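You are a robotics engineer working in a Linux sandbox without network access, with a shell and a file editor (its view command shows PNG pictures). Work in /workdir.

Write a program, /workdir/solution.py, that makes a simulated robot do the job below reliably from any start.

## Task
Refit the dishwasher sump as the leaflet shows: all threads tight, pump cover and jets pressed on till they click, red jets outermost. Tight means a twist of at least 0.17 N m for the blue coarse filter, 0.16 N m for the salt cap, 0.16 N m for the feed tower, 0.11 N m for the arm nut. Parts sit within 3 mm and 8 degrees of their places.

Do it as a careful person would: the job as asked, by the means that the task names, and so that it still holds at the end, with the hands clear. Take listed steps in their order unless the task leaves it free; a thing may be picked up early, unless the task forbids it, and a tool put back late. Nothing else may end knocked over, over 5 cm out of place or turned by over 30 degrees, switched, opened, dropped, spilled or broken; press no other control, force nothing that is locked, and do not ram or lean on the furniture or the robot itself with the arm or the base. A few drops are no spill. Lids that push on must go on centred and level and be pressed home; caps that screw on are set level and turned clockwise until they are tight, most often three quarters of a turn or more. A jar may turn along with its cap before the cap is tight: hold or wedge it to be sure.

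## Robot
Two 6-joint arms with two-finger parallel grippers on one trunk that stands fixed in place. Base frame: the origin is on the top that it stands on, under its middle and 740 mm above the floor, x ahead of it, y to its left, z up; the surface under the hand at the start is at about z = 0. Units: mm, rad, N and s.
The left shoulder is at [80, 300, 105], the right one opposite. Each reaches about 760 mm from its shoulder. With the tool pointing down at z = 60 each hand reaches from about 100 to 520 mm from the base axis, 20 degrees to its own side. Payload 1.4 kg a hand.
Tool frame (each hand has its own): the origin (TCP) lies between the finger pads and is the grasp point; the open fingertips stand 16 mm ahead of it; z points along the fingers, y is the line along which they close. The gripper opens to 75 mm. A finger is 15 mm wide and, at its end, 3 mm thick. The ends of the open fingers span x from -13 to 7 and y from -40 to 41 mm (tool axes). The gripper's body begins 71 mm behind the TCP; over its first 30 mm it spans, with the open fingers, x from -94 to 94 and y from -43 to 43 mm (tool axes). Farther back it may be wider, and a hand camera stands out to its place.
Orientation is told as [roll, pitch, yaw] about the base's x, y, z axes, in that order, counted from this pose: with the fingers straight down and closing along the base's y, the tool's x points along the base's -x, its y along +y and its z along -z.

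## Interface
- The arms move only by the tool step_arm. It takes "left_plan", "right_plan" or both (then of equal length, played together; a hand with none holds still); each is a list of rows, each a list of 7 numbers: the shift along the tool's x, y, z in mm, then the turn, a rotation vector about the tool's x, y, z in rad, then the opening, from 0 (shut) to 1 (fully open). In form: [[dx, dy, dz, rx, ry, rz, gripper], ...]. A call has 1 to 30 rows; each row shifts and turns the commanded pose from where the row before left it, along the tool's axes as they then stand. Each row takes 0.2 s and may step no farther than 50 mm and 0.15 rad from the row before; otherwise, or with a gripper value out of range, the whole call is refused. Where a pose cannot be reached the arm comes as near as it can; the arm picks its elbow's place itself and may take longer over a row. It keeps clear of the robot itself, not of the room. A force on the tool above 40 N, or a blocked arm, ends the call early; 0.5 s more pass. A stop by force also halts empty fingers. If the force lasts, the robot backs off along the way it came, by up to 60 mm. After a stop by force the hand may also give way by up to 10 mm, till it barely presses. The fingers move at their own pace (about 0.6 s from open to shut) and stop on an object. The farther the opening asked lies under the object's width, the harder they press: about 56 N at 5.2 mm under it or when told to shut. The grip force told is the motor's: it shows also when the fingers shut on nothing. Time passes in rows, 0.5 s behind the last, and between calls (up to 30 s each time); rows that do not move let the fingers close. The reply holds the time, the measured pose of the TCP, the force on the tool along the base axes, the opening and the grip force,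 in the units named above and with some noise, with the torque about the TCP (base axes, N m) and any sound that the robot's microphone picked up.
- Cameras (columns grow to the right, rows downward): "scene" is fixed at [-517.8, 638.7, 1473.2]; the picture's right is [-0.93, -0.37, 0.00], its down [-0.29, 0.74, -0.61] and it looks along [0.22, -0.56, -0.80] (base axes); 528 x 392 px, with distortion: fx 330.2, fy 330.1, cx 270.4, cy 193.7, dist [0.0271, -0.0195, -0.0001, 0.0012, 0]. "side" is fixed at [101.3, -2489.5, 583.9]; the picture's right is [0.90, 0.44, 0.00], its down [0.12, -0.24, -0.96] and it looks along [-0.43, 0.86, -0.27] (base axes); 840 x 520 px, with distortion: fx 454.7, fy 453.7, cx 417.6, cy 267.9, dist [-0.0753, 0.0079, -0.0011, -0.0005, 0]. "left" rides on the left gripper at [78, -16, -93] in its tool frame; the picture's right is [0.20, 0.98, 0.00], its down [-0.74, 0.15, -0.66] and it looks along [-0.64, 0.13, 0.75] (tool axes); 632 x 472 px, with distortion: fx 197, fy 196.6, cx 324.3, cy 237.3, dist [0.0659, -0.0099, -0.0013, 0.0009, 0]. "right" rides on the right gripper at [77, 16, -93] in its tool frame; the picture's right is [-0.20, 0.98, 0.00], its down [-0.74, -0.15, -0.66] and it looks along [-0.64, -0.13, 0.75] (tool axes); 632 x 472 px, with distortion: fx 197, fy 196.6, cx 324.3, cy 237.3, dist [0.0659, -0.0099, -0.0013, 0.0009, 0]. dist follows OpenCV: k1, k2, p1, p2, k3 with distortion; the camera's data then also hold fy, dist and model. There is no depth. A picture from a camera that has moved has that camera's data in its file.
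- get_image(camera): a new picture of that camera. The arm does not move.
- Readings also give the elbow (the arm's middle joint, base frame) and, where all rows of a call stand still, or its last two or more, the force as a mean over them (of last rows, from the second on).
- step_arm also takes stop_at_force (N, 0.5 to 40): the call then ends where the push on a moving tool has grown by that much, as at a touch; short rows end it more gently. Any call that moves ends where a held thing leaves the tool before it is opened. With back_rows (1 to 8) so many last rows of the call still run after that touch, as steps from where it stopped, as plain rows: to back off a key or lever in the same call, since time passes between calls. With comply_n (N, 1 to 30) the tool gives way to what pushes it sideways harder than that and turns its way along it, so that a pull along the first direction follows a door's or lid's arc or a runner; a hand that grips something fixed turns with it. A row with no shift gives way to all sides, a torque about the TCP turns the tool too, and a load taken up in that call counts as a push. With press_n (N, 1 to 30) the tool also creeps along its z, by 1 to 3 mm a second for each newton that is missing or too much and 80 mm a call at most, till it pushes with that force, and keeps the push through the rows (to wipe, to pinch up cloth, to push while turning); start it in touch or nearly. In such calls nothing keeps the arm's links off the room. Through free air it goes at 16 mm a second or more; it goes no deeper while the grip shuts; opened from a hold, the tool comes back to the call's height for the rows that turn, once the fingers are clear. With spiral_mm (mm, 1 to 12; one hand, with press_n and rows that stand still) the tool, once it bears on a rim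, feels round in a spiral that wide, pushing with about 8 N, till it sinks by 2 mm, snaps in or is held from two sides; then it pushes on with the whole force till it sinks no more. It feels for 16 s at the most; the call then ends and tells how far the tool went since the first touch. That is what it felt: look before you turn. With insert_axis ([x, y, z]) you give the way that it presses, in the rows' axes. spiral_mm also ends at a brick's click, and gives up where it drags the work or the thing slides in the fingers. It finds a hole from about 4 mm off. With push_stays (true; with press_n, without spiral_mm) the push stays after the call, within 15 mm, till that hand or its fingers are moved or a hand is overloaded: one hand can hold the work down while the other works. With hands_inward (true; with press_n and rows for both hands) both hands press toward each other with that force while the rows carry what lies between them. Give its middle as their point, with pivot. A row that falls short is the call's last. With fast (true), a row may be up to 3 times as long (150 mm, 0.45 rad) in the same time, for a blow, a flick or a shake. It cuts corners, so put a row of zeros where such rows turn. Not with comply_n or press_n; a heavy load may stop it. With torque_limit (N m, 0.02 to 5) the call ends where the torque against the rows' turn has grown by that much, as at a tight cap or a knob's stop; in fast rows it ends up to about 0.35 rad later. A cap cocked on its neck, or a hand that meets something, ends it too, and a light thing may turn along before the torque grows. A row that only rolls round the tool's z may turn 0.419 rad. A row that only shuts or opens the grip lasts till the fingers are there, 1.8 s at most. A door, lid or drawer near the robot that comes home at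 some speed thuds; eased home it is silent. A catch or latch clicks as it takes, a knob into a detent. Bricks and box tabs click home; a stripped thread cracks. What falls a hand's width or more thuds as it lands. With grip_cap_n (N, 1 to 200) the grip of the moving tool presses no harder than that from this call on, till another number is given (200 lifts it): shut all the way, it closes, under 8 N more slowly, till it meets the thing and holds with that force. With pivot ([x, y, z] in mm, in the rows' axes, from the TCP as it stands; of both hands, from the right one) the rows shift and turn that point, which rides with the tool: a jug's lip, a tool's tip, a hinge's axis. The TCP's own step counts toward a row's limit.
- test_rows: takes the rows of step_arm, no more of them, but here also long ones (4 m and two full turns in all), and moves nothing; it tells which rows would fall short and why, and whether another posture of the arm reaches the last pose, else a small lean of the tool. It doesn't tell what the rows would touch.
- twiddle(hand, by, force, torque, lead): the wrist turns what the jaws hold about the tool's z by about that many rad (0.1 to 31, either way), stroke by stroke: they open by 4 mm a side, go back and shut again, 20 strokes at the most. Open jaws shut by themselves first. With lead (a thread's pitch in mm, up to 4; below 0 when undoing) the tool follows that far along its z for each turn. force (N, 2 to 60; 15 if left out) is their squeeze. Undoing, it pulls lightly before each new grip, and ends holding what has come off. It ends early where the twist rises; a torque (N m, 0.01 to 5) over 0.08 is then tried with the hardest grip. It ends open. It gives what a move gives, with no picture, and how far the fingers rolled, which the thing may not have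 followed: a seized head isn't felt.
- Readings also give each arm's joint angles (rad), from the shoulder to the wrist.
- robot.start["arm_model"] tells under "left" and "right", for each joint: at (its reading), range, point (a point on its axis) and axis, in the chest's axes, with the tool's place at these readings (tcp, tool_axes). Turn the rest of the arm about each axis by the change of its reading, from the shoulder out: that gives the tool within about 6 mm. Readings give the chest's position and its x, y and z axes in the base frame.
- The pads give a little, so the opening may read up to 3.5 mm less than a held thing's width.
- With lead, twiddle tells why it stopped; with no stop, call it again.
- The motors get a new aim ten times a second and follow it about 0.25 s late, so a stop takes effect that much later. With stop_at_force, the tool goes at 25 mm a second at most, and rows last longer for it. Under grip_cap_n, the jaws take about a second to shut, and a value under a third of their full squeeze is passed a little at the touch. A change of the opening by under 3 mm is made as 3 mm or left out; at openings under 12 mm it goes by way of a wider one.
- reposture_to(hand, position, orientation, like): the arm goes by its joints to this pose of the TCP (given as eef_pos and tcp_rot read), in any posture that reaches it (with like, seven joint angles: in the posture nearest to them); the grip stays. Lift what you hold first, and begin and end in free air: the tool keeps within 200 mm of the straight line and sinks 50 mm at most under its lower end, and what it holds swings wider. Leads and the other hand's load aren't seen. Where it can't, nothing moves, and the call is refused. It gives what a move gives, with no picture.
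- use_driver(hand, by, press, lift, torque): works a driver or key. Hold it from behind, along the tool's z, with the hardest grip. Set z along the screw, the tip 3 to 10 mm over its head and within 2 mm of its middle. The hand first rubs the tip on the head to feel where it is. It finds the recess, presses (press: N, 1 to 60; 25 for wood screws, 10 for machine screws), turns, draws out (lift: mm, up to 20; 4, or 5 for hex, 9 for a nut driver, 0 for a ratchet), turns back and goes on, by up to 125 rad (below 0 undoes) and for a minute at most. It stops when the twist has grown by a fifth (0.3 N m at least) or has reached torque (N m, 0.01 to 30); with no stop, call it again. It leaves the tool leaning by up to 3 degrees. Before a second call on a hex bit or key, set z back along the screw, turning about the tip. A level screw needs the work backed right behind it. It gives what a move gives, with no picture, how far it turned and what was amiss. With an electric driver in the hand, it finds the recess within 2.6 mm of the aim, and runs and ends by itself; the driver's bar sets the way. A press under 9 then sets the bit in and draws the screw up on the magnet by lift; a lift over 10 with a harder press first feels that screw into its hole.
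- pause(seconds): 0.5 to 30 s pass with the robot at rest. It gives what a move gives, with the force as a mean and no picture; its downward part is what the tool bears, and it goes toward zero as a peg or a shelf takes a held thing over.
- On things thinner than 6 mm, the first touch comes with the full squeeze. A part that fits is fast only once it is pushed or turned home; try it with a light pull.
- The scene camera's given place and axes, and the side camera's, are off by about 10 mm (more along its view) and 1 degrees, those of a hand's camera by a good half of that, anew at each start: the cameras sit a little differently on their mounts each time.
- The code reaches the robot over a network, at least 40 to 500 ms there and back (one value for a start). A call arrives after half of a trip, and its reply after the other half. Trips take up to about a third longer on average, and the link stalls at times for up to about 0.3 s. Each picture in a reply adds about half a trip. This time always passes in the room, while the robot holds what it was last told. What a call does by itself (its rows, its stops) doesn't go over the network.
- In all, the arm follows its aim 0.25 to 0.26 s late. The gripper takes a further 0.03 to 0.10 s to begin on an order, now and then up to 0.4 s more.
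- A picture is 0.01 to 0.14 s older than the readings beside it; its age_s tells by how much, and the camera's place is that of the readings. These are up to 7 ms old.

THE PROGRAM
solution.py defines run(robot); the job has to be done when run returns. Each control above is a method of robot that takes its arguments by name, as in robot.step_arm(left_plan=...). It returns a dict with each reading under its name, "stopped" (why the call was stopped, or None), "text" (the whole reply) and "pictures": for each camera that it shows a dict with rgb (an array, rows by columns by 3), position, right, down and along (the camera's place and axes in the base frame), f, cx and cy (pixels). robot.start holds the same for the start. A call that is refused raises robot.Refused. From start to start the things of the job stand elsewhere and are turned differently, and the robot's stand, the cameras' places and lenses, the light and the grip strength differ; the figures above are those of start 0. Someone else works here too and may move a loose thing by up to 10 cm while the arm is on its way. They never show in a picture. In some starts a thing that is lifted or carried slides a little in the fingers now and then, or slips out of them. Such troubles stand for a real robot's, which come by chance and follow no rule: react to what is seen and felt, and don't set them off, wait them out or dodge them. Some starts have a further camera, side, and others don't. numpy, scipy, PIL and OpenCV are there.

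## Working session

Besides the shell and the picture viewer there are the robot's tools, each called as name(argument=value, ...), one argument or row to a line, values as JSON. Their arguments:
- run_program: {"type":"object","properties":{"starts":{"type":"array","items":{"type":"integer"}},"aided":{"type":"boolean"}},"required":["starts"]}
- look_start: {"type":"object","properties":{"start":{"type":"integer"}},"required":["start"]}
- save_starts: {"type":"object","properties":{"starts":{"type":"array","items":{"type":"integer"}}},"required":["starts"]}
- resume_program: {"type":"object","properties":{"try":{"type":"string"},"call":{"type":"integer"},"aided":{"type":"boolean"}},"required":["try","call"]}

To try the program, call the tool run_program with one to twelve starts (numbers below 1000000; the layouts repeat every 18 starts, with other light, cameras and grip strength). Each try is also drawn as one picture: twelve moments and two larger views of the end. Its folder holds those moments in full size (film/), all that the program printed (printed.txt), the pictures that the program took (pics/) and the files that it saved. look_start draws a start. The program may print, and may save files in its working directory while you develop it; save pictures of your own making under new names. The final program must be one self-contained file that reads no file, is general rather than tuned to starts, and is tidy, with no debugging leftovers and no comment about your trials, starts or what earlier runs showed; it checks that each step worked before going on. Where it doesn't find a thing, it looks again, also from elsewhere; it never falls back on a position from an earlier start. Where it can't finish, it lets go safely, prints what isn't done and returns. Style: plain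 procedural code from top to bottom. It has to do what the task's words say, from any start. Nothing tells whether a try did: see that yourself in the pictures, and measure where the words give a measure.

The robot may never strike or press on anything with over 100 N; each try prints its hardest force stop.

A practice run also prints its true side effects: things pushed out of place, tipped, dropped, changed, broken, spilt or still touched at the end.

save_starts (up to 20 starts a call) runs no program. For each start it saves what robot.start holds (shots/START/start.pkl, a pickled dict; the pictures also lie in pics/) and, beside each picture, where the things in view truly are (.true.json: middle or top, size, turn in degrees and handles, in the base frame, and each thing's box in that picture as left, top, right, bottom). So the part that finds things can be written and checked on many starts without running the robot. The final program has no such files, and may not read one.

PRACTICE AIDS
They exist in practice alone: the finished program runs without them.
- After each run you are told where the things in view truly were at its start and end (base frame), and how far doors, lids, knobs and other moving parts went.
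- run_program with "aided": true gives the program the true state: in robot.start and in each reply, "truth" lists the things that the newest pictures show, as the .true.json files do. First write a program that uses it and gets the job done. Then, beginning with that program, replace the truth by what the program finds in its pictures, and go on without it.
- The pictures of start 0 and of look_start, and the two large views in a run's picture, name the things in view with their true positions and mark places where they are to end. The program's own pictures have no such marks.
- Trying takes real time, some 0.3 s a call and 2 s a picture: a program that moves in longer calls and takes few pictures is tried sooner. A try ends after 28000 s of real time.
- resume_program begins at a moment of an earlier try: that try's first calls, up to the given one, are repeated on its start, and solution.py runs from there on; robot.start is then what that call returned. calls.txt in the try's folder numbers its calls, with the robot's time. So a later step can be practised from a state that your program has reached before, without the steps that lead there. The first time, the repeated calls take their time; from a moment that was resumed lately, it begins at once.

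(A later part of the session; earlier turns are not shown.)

```bash
cd /workdir; ls; ls dev runs; wc -l dev/*.py
```

```text
dev
pics
runs
shots
solution.py
start0
tmp
dev:
__pycache__
ba.py
calib.py
cam.py
cams0.pkl
cams1.pkl
cams2.pkl
cams3.pkl
eng.py
kin.py
lib0.py
mount0.pkl
shapes.py
sheet.py
t1.py
t10.py
t2.py
t3.py
t4.py
t5.py
t6.py
t7.py
t8.py
t9.py

runs:
002_start1
003_start0
004_start0
005_start0
006_start1
006_start11
006_start12
006_start13
006_start14
006_start16
006_start17
006_start2
006_start4
006_start5
006_start6
006_start7
   50 dev/ba.py
   22 dev/calib.py
   24 dev/cam.py
  217 dev/eng.py
   33 dev/kin.py
   82 dev/lib0.py
   45 dev/shapes.py
   11 dev/sheet.py
   15 dev/t1.py
   15 dev/t10.py
   12 dev/t2.py
   18 dev/t3.py
   64 dev/t4.py
   19 dev/t5.py
   19 dev/t6.py
   13 dev/t7.py
   51 dev/t8.py
   25 dev/t9.py
  735 total
```

```bash
cd /workdir; cat dev/kin.py dev/lib0.py solution.py
```

```text
import numpy as np, pickle
from scipy.spatial.transform import Rotation as Rot
R0 = np.diag([-1., 1., -1.])
def rpy(a,b,c): return Rot.from_euler('xyz', np.radians([a,b,c])).as_matrix() @ R0
def rodr(w):
    t=np.linalg.norm(w)
    if t<1e-9: return np.eye(3)
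    k=w/t; K=np.array([[0,-k[2],k[1]],[k[2],0,-k[0]],[-k[1],k[0],0]])
    return np.eye(3)+np.sin(t)*K+(1-np.cos(t))*K@K
def logr(R): return Rot.from_matrix(R).as_rotvec()
IDX=[0,1,3,4,5,6]
def model(start,h):
    m=start['arm_model'][h]; c=np.array(start['chest position'])
    return dict(at=np.array(m['at'])[IDX], rng=np.array(m['range'])[IDX], pt=np.array(m['point'])[IDX]+c, ax=np.array(m['axis'])[IDX]/np.linalg.norm(np.array(m['axis'])[IDX],axis=1)[:,None], tcp=np.array(m['tcp'])+c, R=Rot.from_matrix(np.array(m['tool_axes']).T).as_matrix())
def fk(m,q):
    R=np.eye(3); t=np.zeros(3); P=[];A=[]
    for i in range(6):
        P.append(R@m['pt'][i]+t); A.append(R@m['ax'][i])
        Ri=rodr(m['ax'][i]*(q[i]-m['at'][i]))
        t=t+R@(m['pt'][i]-Ri@m['pt'][i]); R=R@Ri
    return R@m['tcp']+t, R@m['R'], np.array(P), np.array(A)
def ik(m,p,R,q=None,clip=True):
    q=m['at'].copy() if q is None else q.copy()
    for it in range(60):
        p1,R1,P,A=fk(m,q)
        e=np.r_[p-p1,200*logr(R@R1.T)]
        if np.linalg.norm(e)<0.05: break
        J=np.vstack([np.cross(A,p1-P).T,200*A.T])
        d=np.linalg.solve(J.T@J+25*np.eye(6),J.T@e)
        d*=min(1,0.4/np.abs(d).max())
        q=q+d
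        if clip: q=np.clip(q,m['rng'][:,0],m['rng'][:,1])
    return q,np.linalg.norm(e)
import time, pickle
from kin import *
np.set_printoptions(precision=2,suppress=True,linewidth=200)
class B: pass
S=B()
def init(robot):
    S.robot=robot; S.r=robot.start
    st=robot.start if 'arm_model' in robot.start else pickle.load(open('/workdir/shots/0/start.pkl','rb'))
    S.m={h:model(st,h) for h in ('left','right')}
    S.g={h:1.0 for h in S.m}; S.log=[]
def pose(h):
    return np.array(S.r[h+'_eef_pos'], float), Rot.from_euler('xyz', S.r[h+'_tcp_rot']).as_matrix() @ R0
def joints(h): return np.array(S.r[h+'_joint angles'])[IDX]
def torows(poses,g):
    out=[]
    for (p,R),(p1,R1) in zip(poses,poses[1:]):
        out.append([*map(float,R.T@(p1-p)),*map(float,logr(R.T@R1)),float(g)])
    return out
def line(p,R,p1,R1,step=40,turn=0.13):
    w=logr(R.T@R1)
    n=int(max(1,np.ceil(np.linalg.norm(p1-p)/step),np.ceil(np.linalg.norm(w)/turn)))
    return [(p+(p1-p)*i/n,R@rodr(w*i/n)) for i in range(n+1)]
def step(h,rows,**k):
    S.r=S.robot.step_arm(**{h+'_plan':rows},**k)
    extra=[l for l in S.r['text'].split('\n') if not l.startswith(('t:','left_','right_','chest','left joints','right joints','head'))]
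    if extra: print('   !',extra)
    return S.r
def go(h,p1,R1,g=None,jointspace=False,**k):
    p1=np.array(p1,float)
    if g is not None: S.g[h]=g
    p,R=pose(h)
    if jointspace:
        q0,_=ik(S.m[h],p,R,joints(h),clip=False); q1,e=ik(S.m[h],p1,R1,q0)
        if e>0.5: print('unreachable',e)
        n=2
        while True:
            ps=[fk(S.m[h],q0+(q1-q0)*i/n)[:2] for i in range(n+1)]
            rows=np.array(torows(ps,S.g[h]))
            if np.linalg.norm(rows[:,:3],axis=1).max()<45 and np.linalg.norm(rows[:,3:6],axis=1).max()<0.14: break
            n+=1
        rows=rows.tolist()
    else: rows=torows(line(p,R,p1,R1),S.g[h])
    for i in range(0,len(rows),30): step(h,rows[i:i+30],**k)
    p,R=pose(h)
    print(h,'asked',p1,'err',p-p1,np.degrees(logr(R@R1.T)),S.r['stopped'],'F',S.r[h+'_wrist_force'],'t',S.r['t'])
def pic(h,tag=''):
    q=S.robot.get_image(camera=h)
    d=dict(q['pictures'][h]); d['hand']=h; d['tag']=tag; d['truth']=q.get('truth')
    if h in S.m: d['pose']=pose(h); d['q']=joints(h); d['width']=S.r[h+'_gripper_width']
    S.log.append(d)
    return d
def save(): pickle.dump(S.log,open('log.pkl','wb'))
def radial(h,p,pitch,spin=0):
    b=S.m[h]['pt'][0]
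    yaw=np.degrees(np.arctan2(p[1]-b[1],p[0]-b[0]))
    return rpy(0,-pitch,yaw)@rodr(np.array([0,0,np.radians(spin)]))

def jpath(h,p,R,p1,R1):
    q0,_=ik(S.m[h],p,R,joints(h),clip=False); q1,e=ik(S.m[h],p1,R1,q0)
    if e>0.5:
        q1,e=ik(S.m[h],p1,R1,None)
        if e>0.5: print('unreachable',p1,e); return None
    n=2
    while True:
        ps=[fk(S.m[h],q0+(q1-q0)*i/n)[:2] for i in range(n+1)]
        rows=np.array(torows(ps,1))
        if np.linalg.norm(rows[:,:3],axis=1).max()<45 and np.linalg.norm(rows[:,3:6],axis=1).max()<0.14: return ps
        n+=1
def cgo(h,p1,R1,g=None,js=True,quiet=False,**k):
    if not hasattr(S,'cmd'): S.cmd={x:pose(x) for x in S.m}; S.moves=[]
    p1=np.array(p1,float)
    if g is not None: S.g[h]=g
    ps=jpath(h,*S.cmd[h],p1,R1) if js else line(*S.cmd[h],p1,R1)
    if ps is None: return False
    rows=torows(ps,S.g[h])
    for i in range(0,len(rows),30): step(h,rows[i:i+30],**k)
    S.cmd[h]=ps[-1]
    p,R=pose(h)
    S.moves.append(dict(h=h,cmd=S.cmd[h],meas=(p,R),q=joints(h),F=S.r[h+'_wrist_force'],T=S.r[h+'_ft_torque']))
    if not quiet: print(h,'asked',p1,'err',p-p1,np.degrees(logr(R@R1.T)),S.r['stopped'],'t',S.r['t'])
    return True
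def save(): pickle.dump(dict(pics=S.log,moves=getattr(S,'moves',[]),m=S.m),open('log.pkl','wb'))
import sys; sys.path.insert(0,'/workdir/dev')
from lib0 import *
def run(robot):
    init(robot); t0=time.time()
    things={}
    def note(tr):
        for t in tr or []:
            if 'tilt' in t and t['centre'][2]>0: things[(t['name'],round(t['centre'][0]/8),round(t['centre'][1]/8))]=t
    note(robot.start['truth'])
    def view(h,p,pitch,spin=0,g=None,tag=''):
        if cgo(h,p,radial(h,p,pitch,spin),g,quiet=True): note(pic(h,tag)['truth'])
    def polar(h,a,r,z):
        s=1 if h=='left' else -1
        return np.array([60+r*np.cos(np.radians(a)),s*(300+r*np.sin(np.radians(a))),z])
    for h in ('left','right'):
        p=pose(h)[0]+[0,0,25]; cgo(h,p,radial(h,p,10),js=False,quiet=True)
    for h in ('left','right'):
        for a,r,z,pitch in [(45,280,240,20),(0,280,240,20),(-40,280,240,20),(-65,200,175,0),(-15,160,165,0),(40,160,165,0)]:
            view(h,polar(h,a,r,z),pitch,tag='survey')
        view(h,polar(h,20,250,300),60,g=1,tag='fingers')
        for g in (.6,.3,0):
            S.g[h]=g; step(h,[[0,0,0,0,0,0,g]]*3); pic(h,'fingers')
        cgo(h,polar(h,20,220,200),radial(h,polar(h,20,220,200),15),g=1,quiet=True)
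    for h in ('left','right'):
        ts=[t for t in things.values() if t['size'][0]<300 and t['name']!='dishwasher sump' and (t['centre'][1]>0)==(h=='left')]
        b=S.m[h]['pt'][0]
        seen=[]
        for t in sorted(ts,key=lambda t:np.arctan2(t['centre'][1]-b[1],t['centre'][0]-b[0])):
            if any(np.linalg.norm(np.subtract(t['centre'],s))<5 for s in seen): continue
            seen.append(t['centre'])
            for pitch in (0,10,20,30,45,55):
                R=radial(h,t['centre'],pitch); p=np.array(t['centre'])-R[:,2]*60; p[2]=max(p[2],t['foot_top_z'][1]+35,105)
                if ik(S.m[h],p,R)[1]<.5: break
            if abs(p[1]-S.cmd[h][0][1])+abs(p[0]-S.cmd[h][0][0])>0:
                up=S.cmd[h][0]*[1,1,0]+[0,0,160]; cgo(h,up,radial(h,up,30),quiet=True)
                up=p*[1,1,0]+[0,0,160]; cgo(h,up,radial(h,up,max(pitch,30)),quiet=True)
            view(h,p,pitch,tag=t['name'])
        up=S.cmd[h][0]*[1,1,0]+[0,0,160]; cgo(h,up,radial(h,up,30),quiet=True)
        cgo(h,polar(h,20,220,200),radial(h,polar(h,20,220,200),15),g=1,quiet=True)
    for d in S.log: d['truth']=None
    pickle.dump(list(things.values()),open('things.pkl','wb'))
    save(); print('real',t0,time.time())
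```

```bash
cd /workdir; cat dev/eng.py dev/shapes.py
```

```text
import cv2
import numpy as np
from scipy.spatial.transform import Rotation

UP = np.array([0., 0., 1.])
def unit(v):
    v = np.asarray(v, float)
    return v / np.maximum(np.linalg.norm(v, axis=-1, keepdims=True), 1e-9)
def turn(w):
    return cv2.Rodrigues(np.asarray(w, float))[0]
def turn_vector(R):
    return Rotation.from_matrix(R).as_rotvec()
def frame(R=None, p=(0, 0, 0)):
    T = np.eye(4)
    T[:3, 3] = p
    if R is not None:
        T[:3, :3] = R
    return T
def inverse(T):
    return frame(T[:3, :3].T, -T[:3, :3].T @ T[:3, 3])
def apply(T, points):
    return np.asarray(points, float) @ T[:3, :3].T + T[:3, 3]
def nudged(T, d):
    return frame(turn(d[3:]) @ T[:3, :3], T[:3, 3] + d[:3])
def difference(A, B):
    return np.r_[A[:3, 3] - B[:3, 3], turn_vector(A[:3, :3] @ B[:3, :3].T)]

def lathe(profile, x=0., y=0., soft=()):
    p = np.array(profile, float)
    return dict(kind='lathe', profile=p, at=np.array([x, y, 0.]), soft=soft)
def prism(outline, z0, z1, rims=(0, 1), bevel=0):
    return dict(kind='prism', outline=np.array(outline, float), z=(z0, z1), rims=rims)
def rounded(a, b, r):
    t = np.radians([q + s for q in (0, 90, 180, 270) for s in range(0, 91, 15)])
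    sx = np.repeat([1, -1, -1, 1], 7); sy = np.repeat([1, 1, -1, -1], 7)
    return np.c_[sx * (a - r) + r * np.cos(t), sy * (b - r) + r * np.sin(t)]

def solid_edges(s, eye, spacing):
    """Points, tangents and outward directions on the creases and outlines of a solid."""
    out = []
    if s['kind'] == 'lathe':
        p, e = s['profile'], eye - s['at']
        d = unit(np.diff(p, axis=0))
        n = np.c_[d[:, 1], -d[:, 0]]
        for i, (r, z) in enumerate(p):
            if r > 0 and i not in s['soft']:
                m = unit(n[max(i - 1, 0)] + n[min(i, len(n) - 1)])
                k = int(np.clip(6.3 * r / spacing, 14, 90))
                a = np.arange(k) * 2 * np.pi / k
                u = np.c_[np.cos(a), np.sin(a), 0 * a]
                out.append((s['at'] + r * u + z * UP, np.cross(UP, u), m[0] * u + m[1] * UP))
        for (r0, z0), (r1, z1), (nr, nz) in zip(p, p[1:], n):
            if nr > 0.3 and abs(z1 - z0) > 1.5:
                c = (r0 - nz / nr * (e[2] - z0)) / max(np.hypot(e[0], e[1]), 1e-6)
                if abs(c) < 1:
                    for a in np.arctan2(e[1], e[0]) + np.arccos(c) * np.array([1, -1]):
                        u = np.array([np.cos(a), np.sin(a), 0])
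                        A, B = r0 * u + z0 * UP, r1 * u + z1 * UP
                        slant = np.linalg.norm(np.cross(B - A, unit(e - A)))
                        k = int(slant / spacing + 0.7)
                        t = (np.arange(k)[:, None] + 0.5) / max(k, 1)
                        out.append((s['at'] + A + t * (B - A), np.tile(unit(B - A), (k, 1)), np.tile(nr * u + nz * UP, (k, 1))))
    else:
        a = s['outline']; b = np.roll(a, -1, 0)
        L = np.linalg.norm(b - a, axis=1); c = np.r_[0, np.cumsum(L)]
        at = np.arange(spacing, c[-1], 2 * spacing)
        i = np.searchsorted(c, at) - 1
        t = np.c_[unit(b - a)[i], 0 * at]
        P = np.c_[a[i], 0 * at] + t * (at - c[i])[:, None]
        for k in s['rims']:
            out.append((P + s['z'][k] * UP, t, np.cross(t, UP) + (2 * k - 1) * UP))
    return [np.vstack(x) for x in zip(*out)] if out else [np.zeros((0, 3))] * 3

def solid_blocks(s, P, eye):
    """Which of the points the solid hides from the eye."""
    D = eye - P
    if s['kind'] == 'lathe':
        P = P - s['at']
        (r0, z0), (r1, z1) = s['profile'][:-1].T, s['profile'][1:].T
        z1 = np.where(z1 == z0, z0 + 0.01, z1)
        k = (r1 - r0) / (z1 - z0)
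        u, v = r0 + k * (P[:, 2:] - z0), k * D[:, 2:]
        a = (D[:, :2] ** 2).sum(1)[:, None] - v * v
        b = (P[:, :2] * D[:, :2]).sum(1)[:, None] - u * v
        c = (P[:, :2] ** 2).sum(1)[:, None] - u * u
        disc = b * b - a * c
        hit = np.zeros(len(P), bool)
        for sign in (1, -1):
            t = (-b + sign * np.sqrt(np.abs(disc))) / (a + 1e-12)
            z = P[:, 2:] + t * D[:, 2:]
            hit |= ((disc > 0) & (t > 0) & (t < 1) & ((z - z0) * (z - z1) <= 0)).any(1)
        return hit
    if s['kind'] == 'prism':
        a = s['outline']; t = unit(np.roll(a, -1, 0) - a)
        N = np.vstack([np.c_[t[:, 1], -t[:, 0], 0 * t[:, 0]], UP, -UP])
        d = np.r_[(N[:-2, :2] * a).sum(1), s['z'][1], -s['z'][0]]
    else:
        N, d = s['planes'][:, :3], -s['planes'][:, 3]
    rate = D @ N.T
    t = (d - P @ N.T) / np.where(rate == 0, 1e-12, rate)
    return np.where(rate < 0, t, 0).max(1).clip(0) < np.where(rate >= 0, t, 1).min(1).clip(None, 1)

def make_view(pic, T=None):
    rgb = np.ascontiguousarray(pic['rgb'])
    if T is None:
        T = frame(Rotation.from_matrix(np.array([pic['right'], pic['down'], pic['along']]).T).as_matrix(), pic['position'])
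    return dict(rgb=rgb, T=T, f=np.array([pic['f'], pic.get('fy', pic['f'])]), c=np.array([pic['cx'], pic['cy']]),
                dist=np.array(pic.get('dist', np.zeros(5)), float),
                tone=cv2.GaussianBlur(np.log(rgb.astype(np.float32) + 40), (0, 0), 0.6), mask=None)
def project(view, P):
    X = (np.asarray(P, float) - view['T'][:3, 3]) @ view['T'][:3, :3]
    q = X[..., :2] / np.maximum(X[..., 2:], 1e-3)
    x, y = q[..., 0], q[..., 1]
    r2 = np.minimum(x * x + y * y, 5)
    k1, k2, p1, p2, k3 = view['dist']
    s = 1 + r2 * (k1 + r2 * (k2 + r2 * k3))
    q = np.stack([x * s + 2 * p1 * x * y + p2 * (r2 + 2 * x * x), y * s + p1 * (r2 + 2 * y * y) + 2 * p2 * x * y], -1)
    return np.where(X[..., 2:] > 5, q * view['f'] + view['c'], -999.).clip(-999, 1999)
def rays(view, uv):
    K = np.array([[view['f'][0], 0, view['c'][0]], [0, view['f'][1], view['c'][1]], [0, 0, 1]])
    xy = cv2.undistortPointsIter(np.asarray(uv, float).reshape(-1, 1, 2), K, view['dist'], None, None, (3, 30, 1e-7)).reshape(-1, 2)
    return unit(np.c_[xy, np.ones(len(xy))] @ view['T'][:3, :3].T)
def in_sight(view, uv, margin=4):
    h, w = view['rgb'].shape[:2]
    ok = (uv[:, 0] > margin) & (uv[:, 0] < w - 1 - margin) & (uv[:, 1] > margin) & (uv[:, 1] < h - 1 - margin)
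    if view['mask'] is not None:
        ok[ok] = ~view['mask'][uv[ok, 1].round().astype(int), uv[ok, 0].round().astype(int)]
    return ok
def visible_edges(view, shape, T, others=(), pixels=3.):
    eye = view['T'][:3, 3]
    e = apply(inverse(T), eye)
    parts = [solid_edges(s, e, pixels * np.linalg.norm(e - s.get('at', 0)) / view['f'][0]) for s in shape]
    P, t, n = [np.vstack(x) for x in zip(*parts)]
    keep = in_sight(view, project(view, apply(T, P)))
    P, t, Q = P[keep], t[keep], apply(T, P + 0.25 * n + 0.1 * unit(e - P))[keep]
    for solids, S in [(shape, T), *others]:
        back = inverse(S)
        for s in solids:
            keep = ~solid_blocks(s, apply(back, Q), apply(back, eye))
            P, t, Q = P[keep], t[keep], Q[keep]
    return P, t
def image_normals(view, T, P, t):
    uv = project(view, apply(T, P))
    d = unit(project(view, apply(T, P + 0.1 * t)) - uv)
    return uv, np.c_[-d[:, 1], d[:, 0]]
def edge_profiles(view, uv, n, reach):
    s = np.arange(-reach - 1, reach + 1.01, 0.5)
    g = (uv[:, None] + s[:, None] * n[:, None]).astype(np.float32)
    v = cv2.remap(view['tone'], g[..., 0], g[..., 1], cv2.INTER_LINEAR, borderMode=cv2.BORDER_REPLICATE)
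    return s[1:-1], np.linalg.norm(v[:, 2:] - v[:, :-2], axis=2)
def match_edges(view, uv, n, reach):
    s, g = edge_profiles(view, uv, n, reach)
    a, b, c = g[:, :-2], g[:, 1:-1], g[:, 2:]
    offset = s[1:-1] + 0.25 * (a - c) / np.minimum(a - 2 * b + c, -1e-6)
    merit = ((b >= a) & (b > c) & (b > 0.025)) * b ** 0.3 * np.exp(-0.5 * (s[1:-1] / (0.6 * reach)) ** 2)
    i = np.arange(len(uv)), merit.argmax(1)
    return np.where(merit[i] > 0, offset[i], 0), (merit[i] > 0) * strength(b[i])
def best_shift(view, uv, n, reach):
    if 'slopes' not in view:
        gx, gy = [cv2.Sobel(view['tone'], -1, a, 1 - a, scale=0.125) for a in (1, 0)]
        view['slopes'] = []
        for a in np.arange(8) * np.pi / 8:
            along, across = [np.linalg.norm(gx * np.cos(b) + gy * np.sin(b), axis=2).astype(np.float32) for b in (a, a + np.pi / 2)]
            g = np.maximum(along - across - 0.01, 0)
            view['slopes'].append(np.pad(cv2.GaussianBlur(g / (g + 0.06), (0, 0), 1.2), 64))
    k = np.round(np.arctan2(n[:, 1], n[:, 0]) * 8 / np.pi).astype(int) % 8
    total = np.zeros((2 * reach + 1,) * 2, np.float32)
    for (u, v), b in zip(uv.round().astype(int) + 64 - reach, k):
        total += view['slopes'][b][v:v + 2 * reach + 1, u:u + 2 * reach + 1]
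    v, u = np.unravel_index(total.argmax(), total.shape)
    return np.array([u - reach, v - reach], float)
def edge_jacobian(view, T, P, n):
    W = apply(T, P)
    G = ((project(view, W + 0.05 * np.eye(3)[:, None]) - project(view, W)) * n).sum(2).T / 0.05
    return np.c_[G, np.cross(W - T[:3, 3], G)]
def strength(g):
    g = np.maximum(g - 0.015, 0)
    return g / (g + 0.08)
def search_edges(view, uv, n, J, prior, off, reach, rng):
    """The small motion that puts most edge points on edges of the picture, by an annealed random search."""
    s, g = edge_profiles(view, uv, n, reach)
    g = strength(g) * (0.25 + 0.75 * g / (cv2.dilate(g, np.ones((1, 5))) + 1e-6)) ** 2
    cov = np.linalg.inv(J.T @ J / len(J) / (0.4 * reach) ** 2 + prior)
    mean, best, base = np.zeros(6), np.zeros(6), np.arange(len(J)) * len(s)
    for _ in range(9):
        d = np.vstack([best, mean + rng.standard_normal((200, 6)) @ np.linalg.cholesky(cov).T])
        width = np.sqrt(np.mean((J @ cov) * J) * 6)
        table = cv2.GaussianBlur(g, (0, 1), max(0.8, 0.7 * width))
        table[:, [0, -1]] = g.mean()
        at = ((d @ J.T - s[0]) * 2 + 0.5).clip(0, len(s) - 1).astype(int)
        merit = table.ravel()[at + base].sum(1) - 0.5 * (((d + off) @ prior) * (d + off)).sum(1)
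        top = d[np.argsort(-merit)[:20]]
        cov = 0.3 * cov + 0.7 * np.cov(top.T)
        mean, best = top.mean(0), top[0]
    return best
def fit(view, shape, T0, spread, others=(), shift=0, reaches=(5,), T=None, pixels=3., seed=0):
    """Pose of a shape that lays its edges on the picture's. Returns pose, score, information."""
    prior = np.diag(np.asarray(spread, float) ** -2) if np.ndim(spread) == 1 else spread
    T = T0.copy() if T is None else T
    rng = np.random.default_rng(seed)
    for stage, reach in ([('shift', shift)] if shift else []) + [('search', r) for r in reaches] + [('polish', 1.5)] * 2:
        P, t = visible_edges(view, shape, T, others, pixels)
        if len(P) < 10:
            return T, 0., prior
        uv, n = image_normals(view, T, P, t)
        J, off = edge_jacobian(view, T, P, n), difference(T, T0)
        if stage == 'search':
            T = nudged(T, search_edges(view, uv, n, J, prior, off, reach, rng))
            continue
        goal, weight = match_edges(view, uv, n, reach) if stage == 'polish' else (n @ best_shift(view, uv, n, reach), np.full(len(P), 0.05))
        d = np.zeros(6)
        for _ in range(4):
            w = weight / (1 + ((goal - J @ d) / 0.6) ** 2) if stage == 'polish' else weight
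            H = (J.T * w) @ J + prior
            d = np.linalg.solve(H, J.T @ (w * goal) - prior @ off)
        T = nudged(T, d)
    return T, float(np.mean(np.sqrt(weight) * np.exp(-0.5 * ((goal - J @ d) / 0.7) ** 2))), H
from eng import *
G=dict(zt=33,zb=31,ti=3,rc=26,fx=-12,fy=82,fr=27,fi=23.8,fh=47,sx=38,sy=-105,sr=22,si=18.8,sh=47,px=-50,py=-55,pr=22,pi=19,ph=45,tx=28,ty=0,tr=12,th=47,qr=3,qh=53,a=94,b=142)
def sump(g=G):
    z=g['zt']
    def collar(k): return lathe([(g[k+'r'],z),(g[k+'r'],g[k+'h']),(g[k+'i'],g[k+'h']),(g[k+'i'],z)],g[k+'x'],g[k+'y'])
    return [prism(rounded(g['a'],g['b'],g['rc']),11,g['zb'],rims=(0,)),prism(rounded(94-g['ti'],142-g['ti'],g['rc']-g['ti']),11,z,rims=(1,)),
      collar('f'),collar('s'),collar('p'),lathe([(g['tr'],z),(g['tr'],g['th']),(0,g['th'])],g['tx'],g['ty']),lathe([(g['qr'],z),(g['qr'],g['qh']),(0,g['qh'])],g['px'],g['py'])]
def draw(view,items,scale=2,crop=None):
    im=cv2.resize(view['rgb'],None,fx=scale,fy=scale,interpolation=cv2.INTER_CUBIC)
    for k,(shape,T) in enumerate(items):
        P,t=visible_edges(view,shape,T,[o for j,o in enumerate(items) if j!=k])
        for u,v in (project(view,apply(T,P))+.5)*scale-.5:
            cv2.circle(im,(int(u*16),int(v*16)),12,(255,0,255),-1,cv2.LINE_AA,4)
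    return im
def crude_mask(h):
    m=np.zeros((472,632),np.uint8)
    pts={'left':[(272,190),(140,300),(150,472),(520,472),(510,360),(470,290),(385,208),(368,215),(368,330),(250,340),(282,200)],
         'right':[(262,215),(125,385),(140,472),(500,472),(540,330),(385,195),(372,205),(400,370),(285,350),(275,225)]}[h]
    cv2.fillPoly(m,[np.array(pts)],1)
    return cv2.dilate(m,np.ones((9,9)))>0
GP=dict(sv_r=52,sv_t=2,sv_o=31,sv_i=28,sv_h=16, ff_r=23,ff_i=20,ff_h=42,ff_a=5,ff_b=35, bl_r=24.5,bl_b=18.5,bl_z=39,bl_h=52,
 tw_r=17.5,tw_a=18,tw_b=22,tw_s=15,tw_c=58,tw_d=62,tw_f=18,tw_p=8,tw_h=104, rg_r=16,rg_i=8.4,rg_h=9,pg_r=14, nt_r=14.3,nt_h=20,nt_c=18.5,nt_t=13,
 st_r=18,st_i=15,st_h=25,st_f=2, cv_r=25.5,cv_h=33,cv_c=31,cv_t=23.5, cp_r=25.3,cp_h=31,cp_c=29,cp_t=23.5,cp_g=9, im_r=17,im_t=2,im_s=7,im_h=27,
 jt_r=8,jt_a=13.5,jt_t=4,jt_h=18,jt_i=4.3,jt_o=1.6, ar_r=23,ar_i=8.5,ar_h=15,ar_t=14,ar_w=19,ar_v=12,ar_l=140,ar_e=5,ar_n=4,ar_a=70,ar_b=130,ar_z=25)
def parts(g):
    class O: pass
    o=O(); o.__dict__.update(g)
    wing=[(0,-o.ar_w),(o.ar_l,-o.ar_v),(148,-o.ar_e),(148,o.ar_e),(o.ar_l,o.ar_v),(0,o.ar_w)]
    w0=o.ar_w+(o.ar_v-o.ar_w)*12/o.ar_l
    wing[0]=(12,-w0);wing[-1]=(12,w0)
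    return {
 'flat sieve':[lathe([(o.sv_i,0),(o.sv_r,0),(o.sv_r,o.sv_t),(o.sv_o,o.sv_t),(o.sv_o,o.sv_h),(o.sv_i,o.sv_h),(o.sv_i,0)],soft=(6,))],
 'fine filter':[lathe([(o.ff_i,0),(o.ff_r,0),(o.ff_r,o.ff_a),(o.ff_r,o.ff_b),(o.ff_r,o.ff_h),(o.ff_i,o.ff_h),(o.ff_i,o.ff_b),(o.ff_i,0)],soft=(7,))],
 'blue coarse filter':[lathe([(0,0),(o.bl_b,0),(o.bl_b,o.bl_z),(o.bl_r,o.bl_z),(o.bl_r,o.bl_h),(0,o.bl_h)])],
 'feed tower':[lathe([(0,12),(13,12),(13,0),(o.tw_r,0),(o.tw_r,o.tw_a),(o.tw_s,o.tw_b),(o.tw_s,o.tw_c),(o.tw_f,o.tw_c),(o.tw_f,o.tw_d),(o.tw_p,o.tw_d),(o.tw_p,o.tw_h),(0,o.tw_h)],soft=(1,))],
 'yellow bearing ring':[lathe([(o.rg_i,0),(o.rg_r,0),(o.rg_r,o.rg_h),(o.rg_i,o.rg_h),(o.rg_i,0)],soft=(4,))],
 'peg':[lathe([(o.pg_r,0),(o.pg_r,10),(0,10)])],
 'arm nut':[lathe([(0,0),(o.nt_r,0),(o.nt_r,o.nt_c),(o.nt_t,o.nt_h),(0,o.nt_h)])],
 'salt strainer':[lathe([(0,0),(o.st_r,0),(o.st_r,o.st_h),(o.st_i,o.st_h),(o.st_i,o.st_f),(0,o.st_f)])],
 'pump cover':[lathe([(0,0),(o.cv_r,0),(o.cv_r,o.cv_c),(o.cv_t,o.cv_h),(0,o.cv_h)])],
 'salt cap':[lathe([(0,0),(o.cp_r,0),(o.cp_r,o.cp_c),(o.cp_t,o.cp_h),(o.cp_g,o.cp_h),(0,o.cp_h)])],
 'pump impeller':[lathe([(0,0),(o.im_r,0),(o.im_r,o.im_t),(o.im_s,o.im_t),(o.im_s,o.im_h),(0,o.im_h)])],
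 'jet':[lathe([(0,10),(o.jt_i,10),(o.jt_i,0),(o.jt_r,0),(o.jt_r,o.jt_a),(o.jt_t,o.jt_h),(o.jt_o,o.jt_h),(0,o.jt_h)],soft=(1,))],
 'spray arm':[lathe([(o.ar_i,0),(o.ar_r,0),(o.ar_r,o.ar_h),(o.ar_i,o.ar_h),(o.ar_i,0)],soft=(4,)),prism(wing,0,o.ar_t),prism(-np.array(wing),0,o.ar_t)]+[lathe([(o.ar_n,o.ar_t),(o.ar_n,o.ar_z),(0,o.ar_z)],x,0) for x in (o.ar_a,-o.ar_a,o.ar_b,-o.ar_b)],
 }
```

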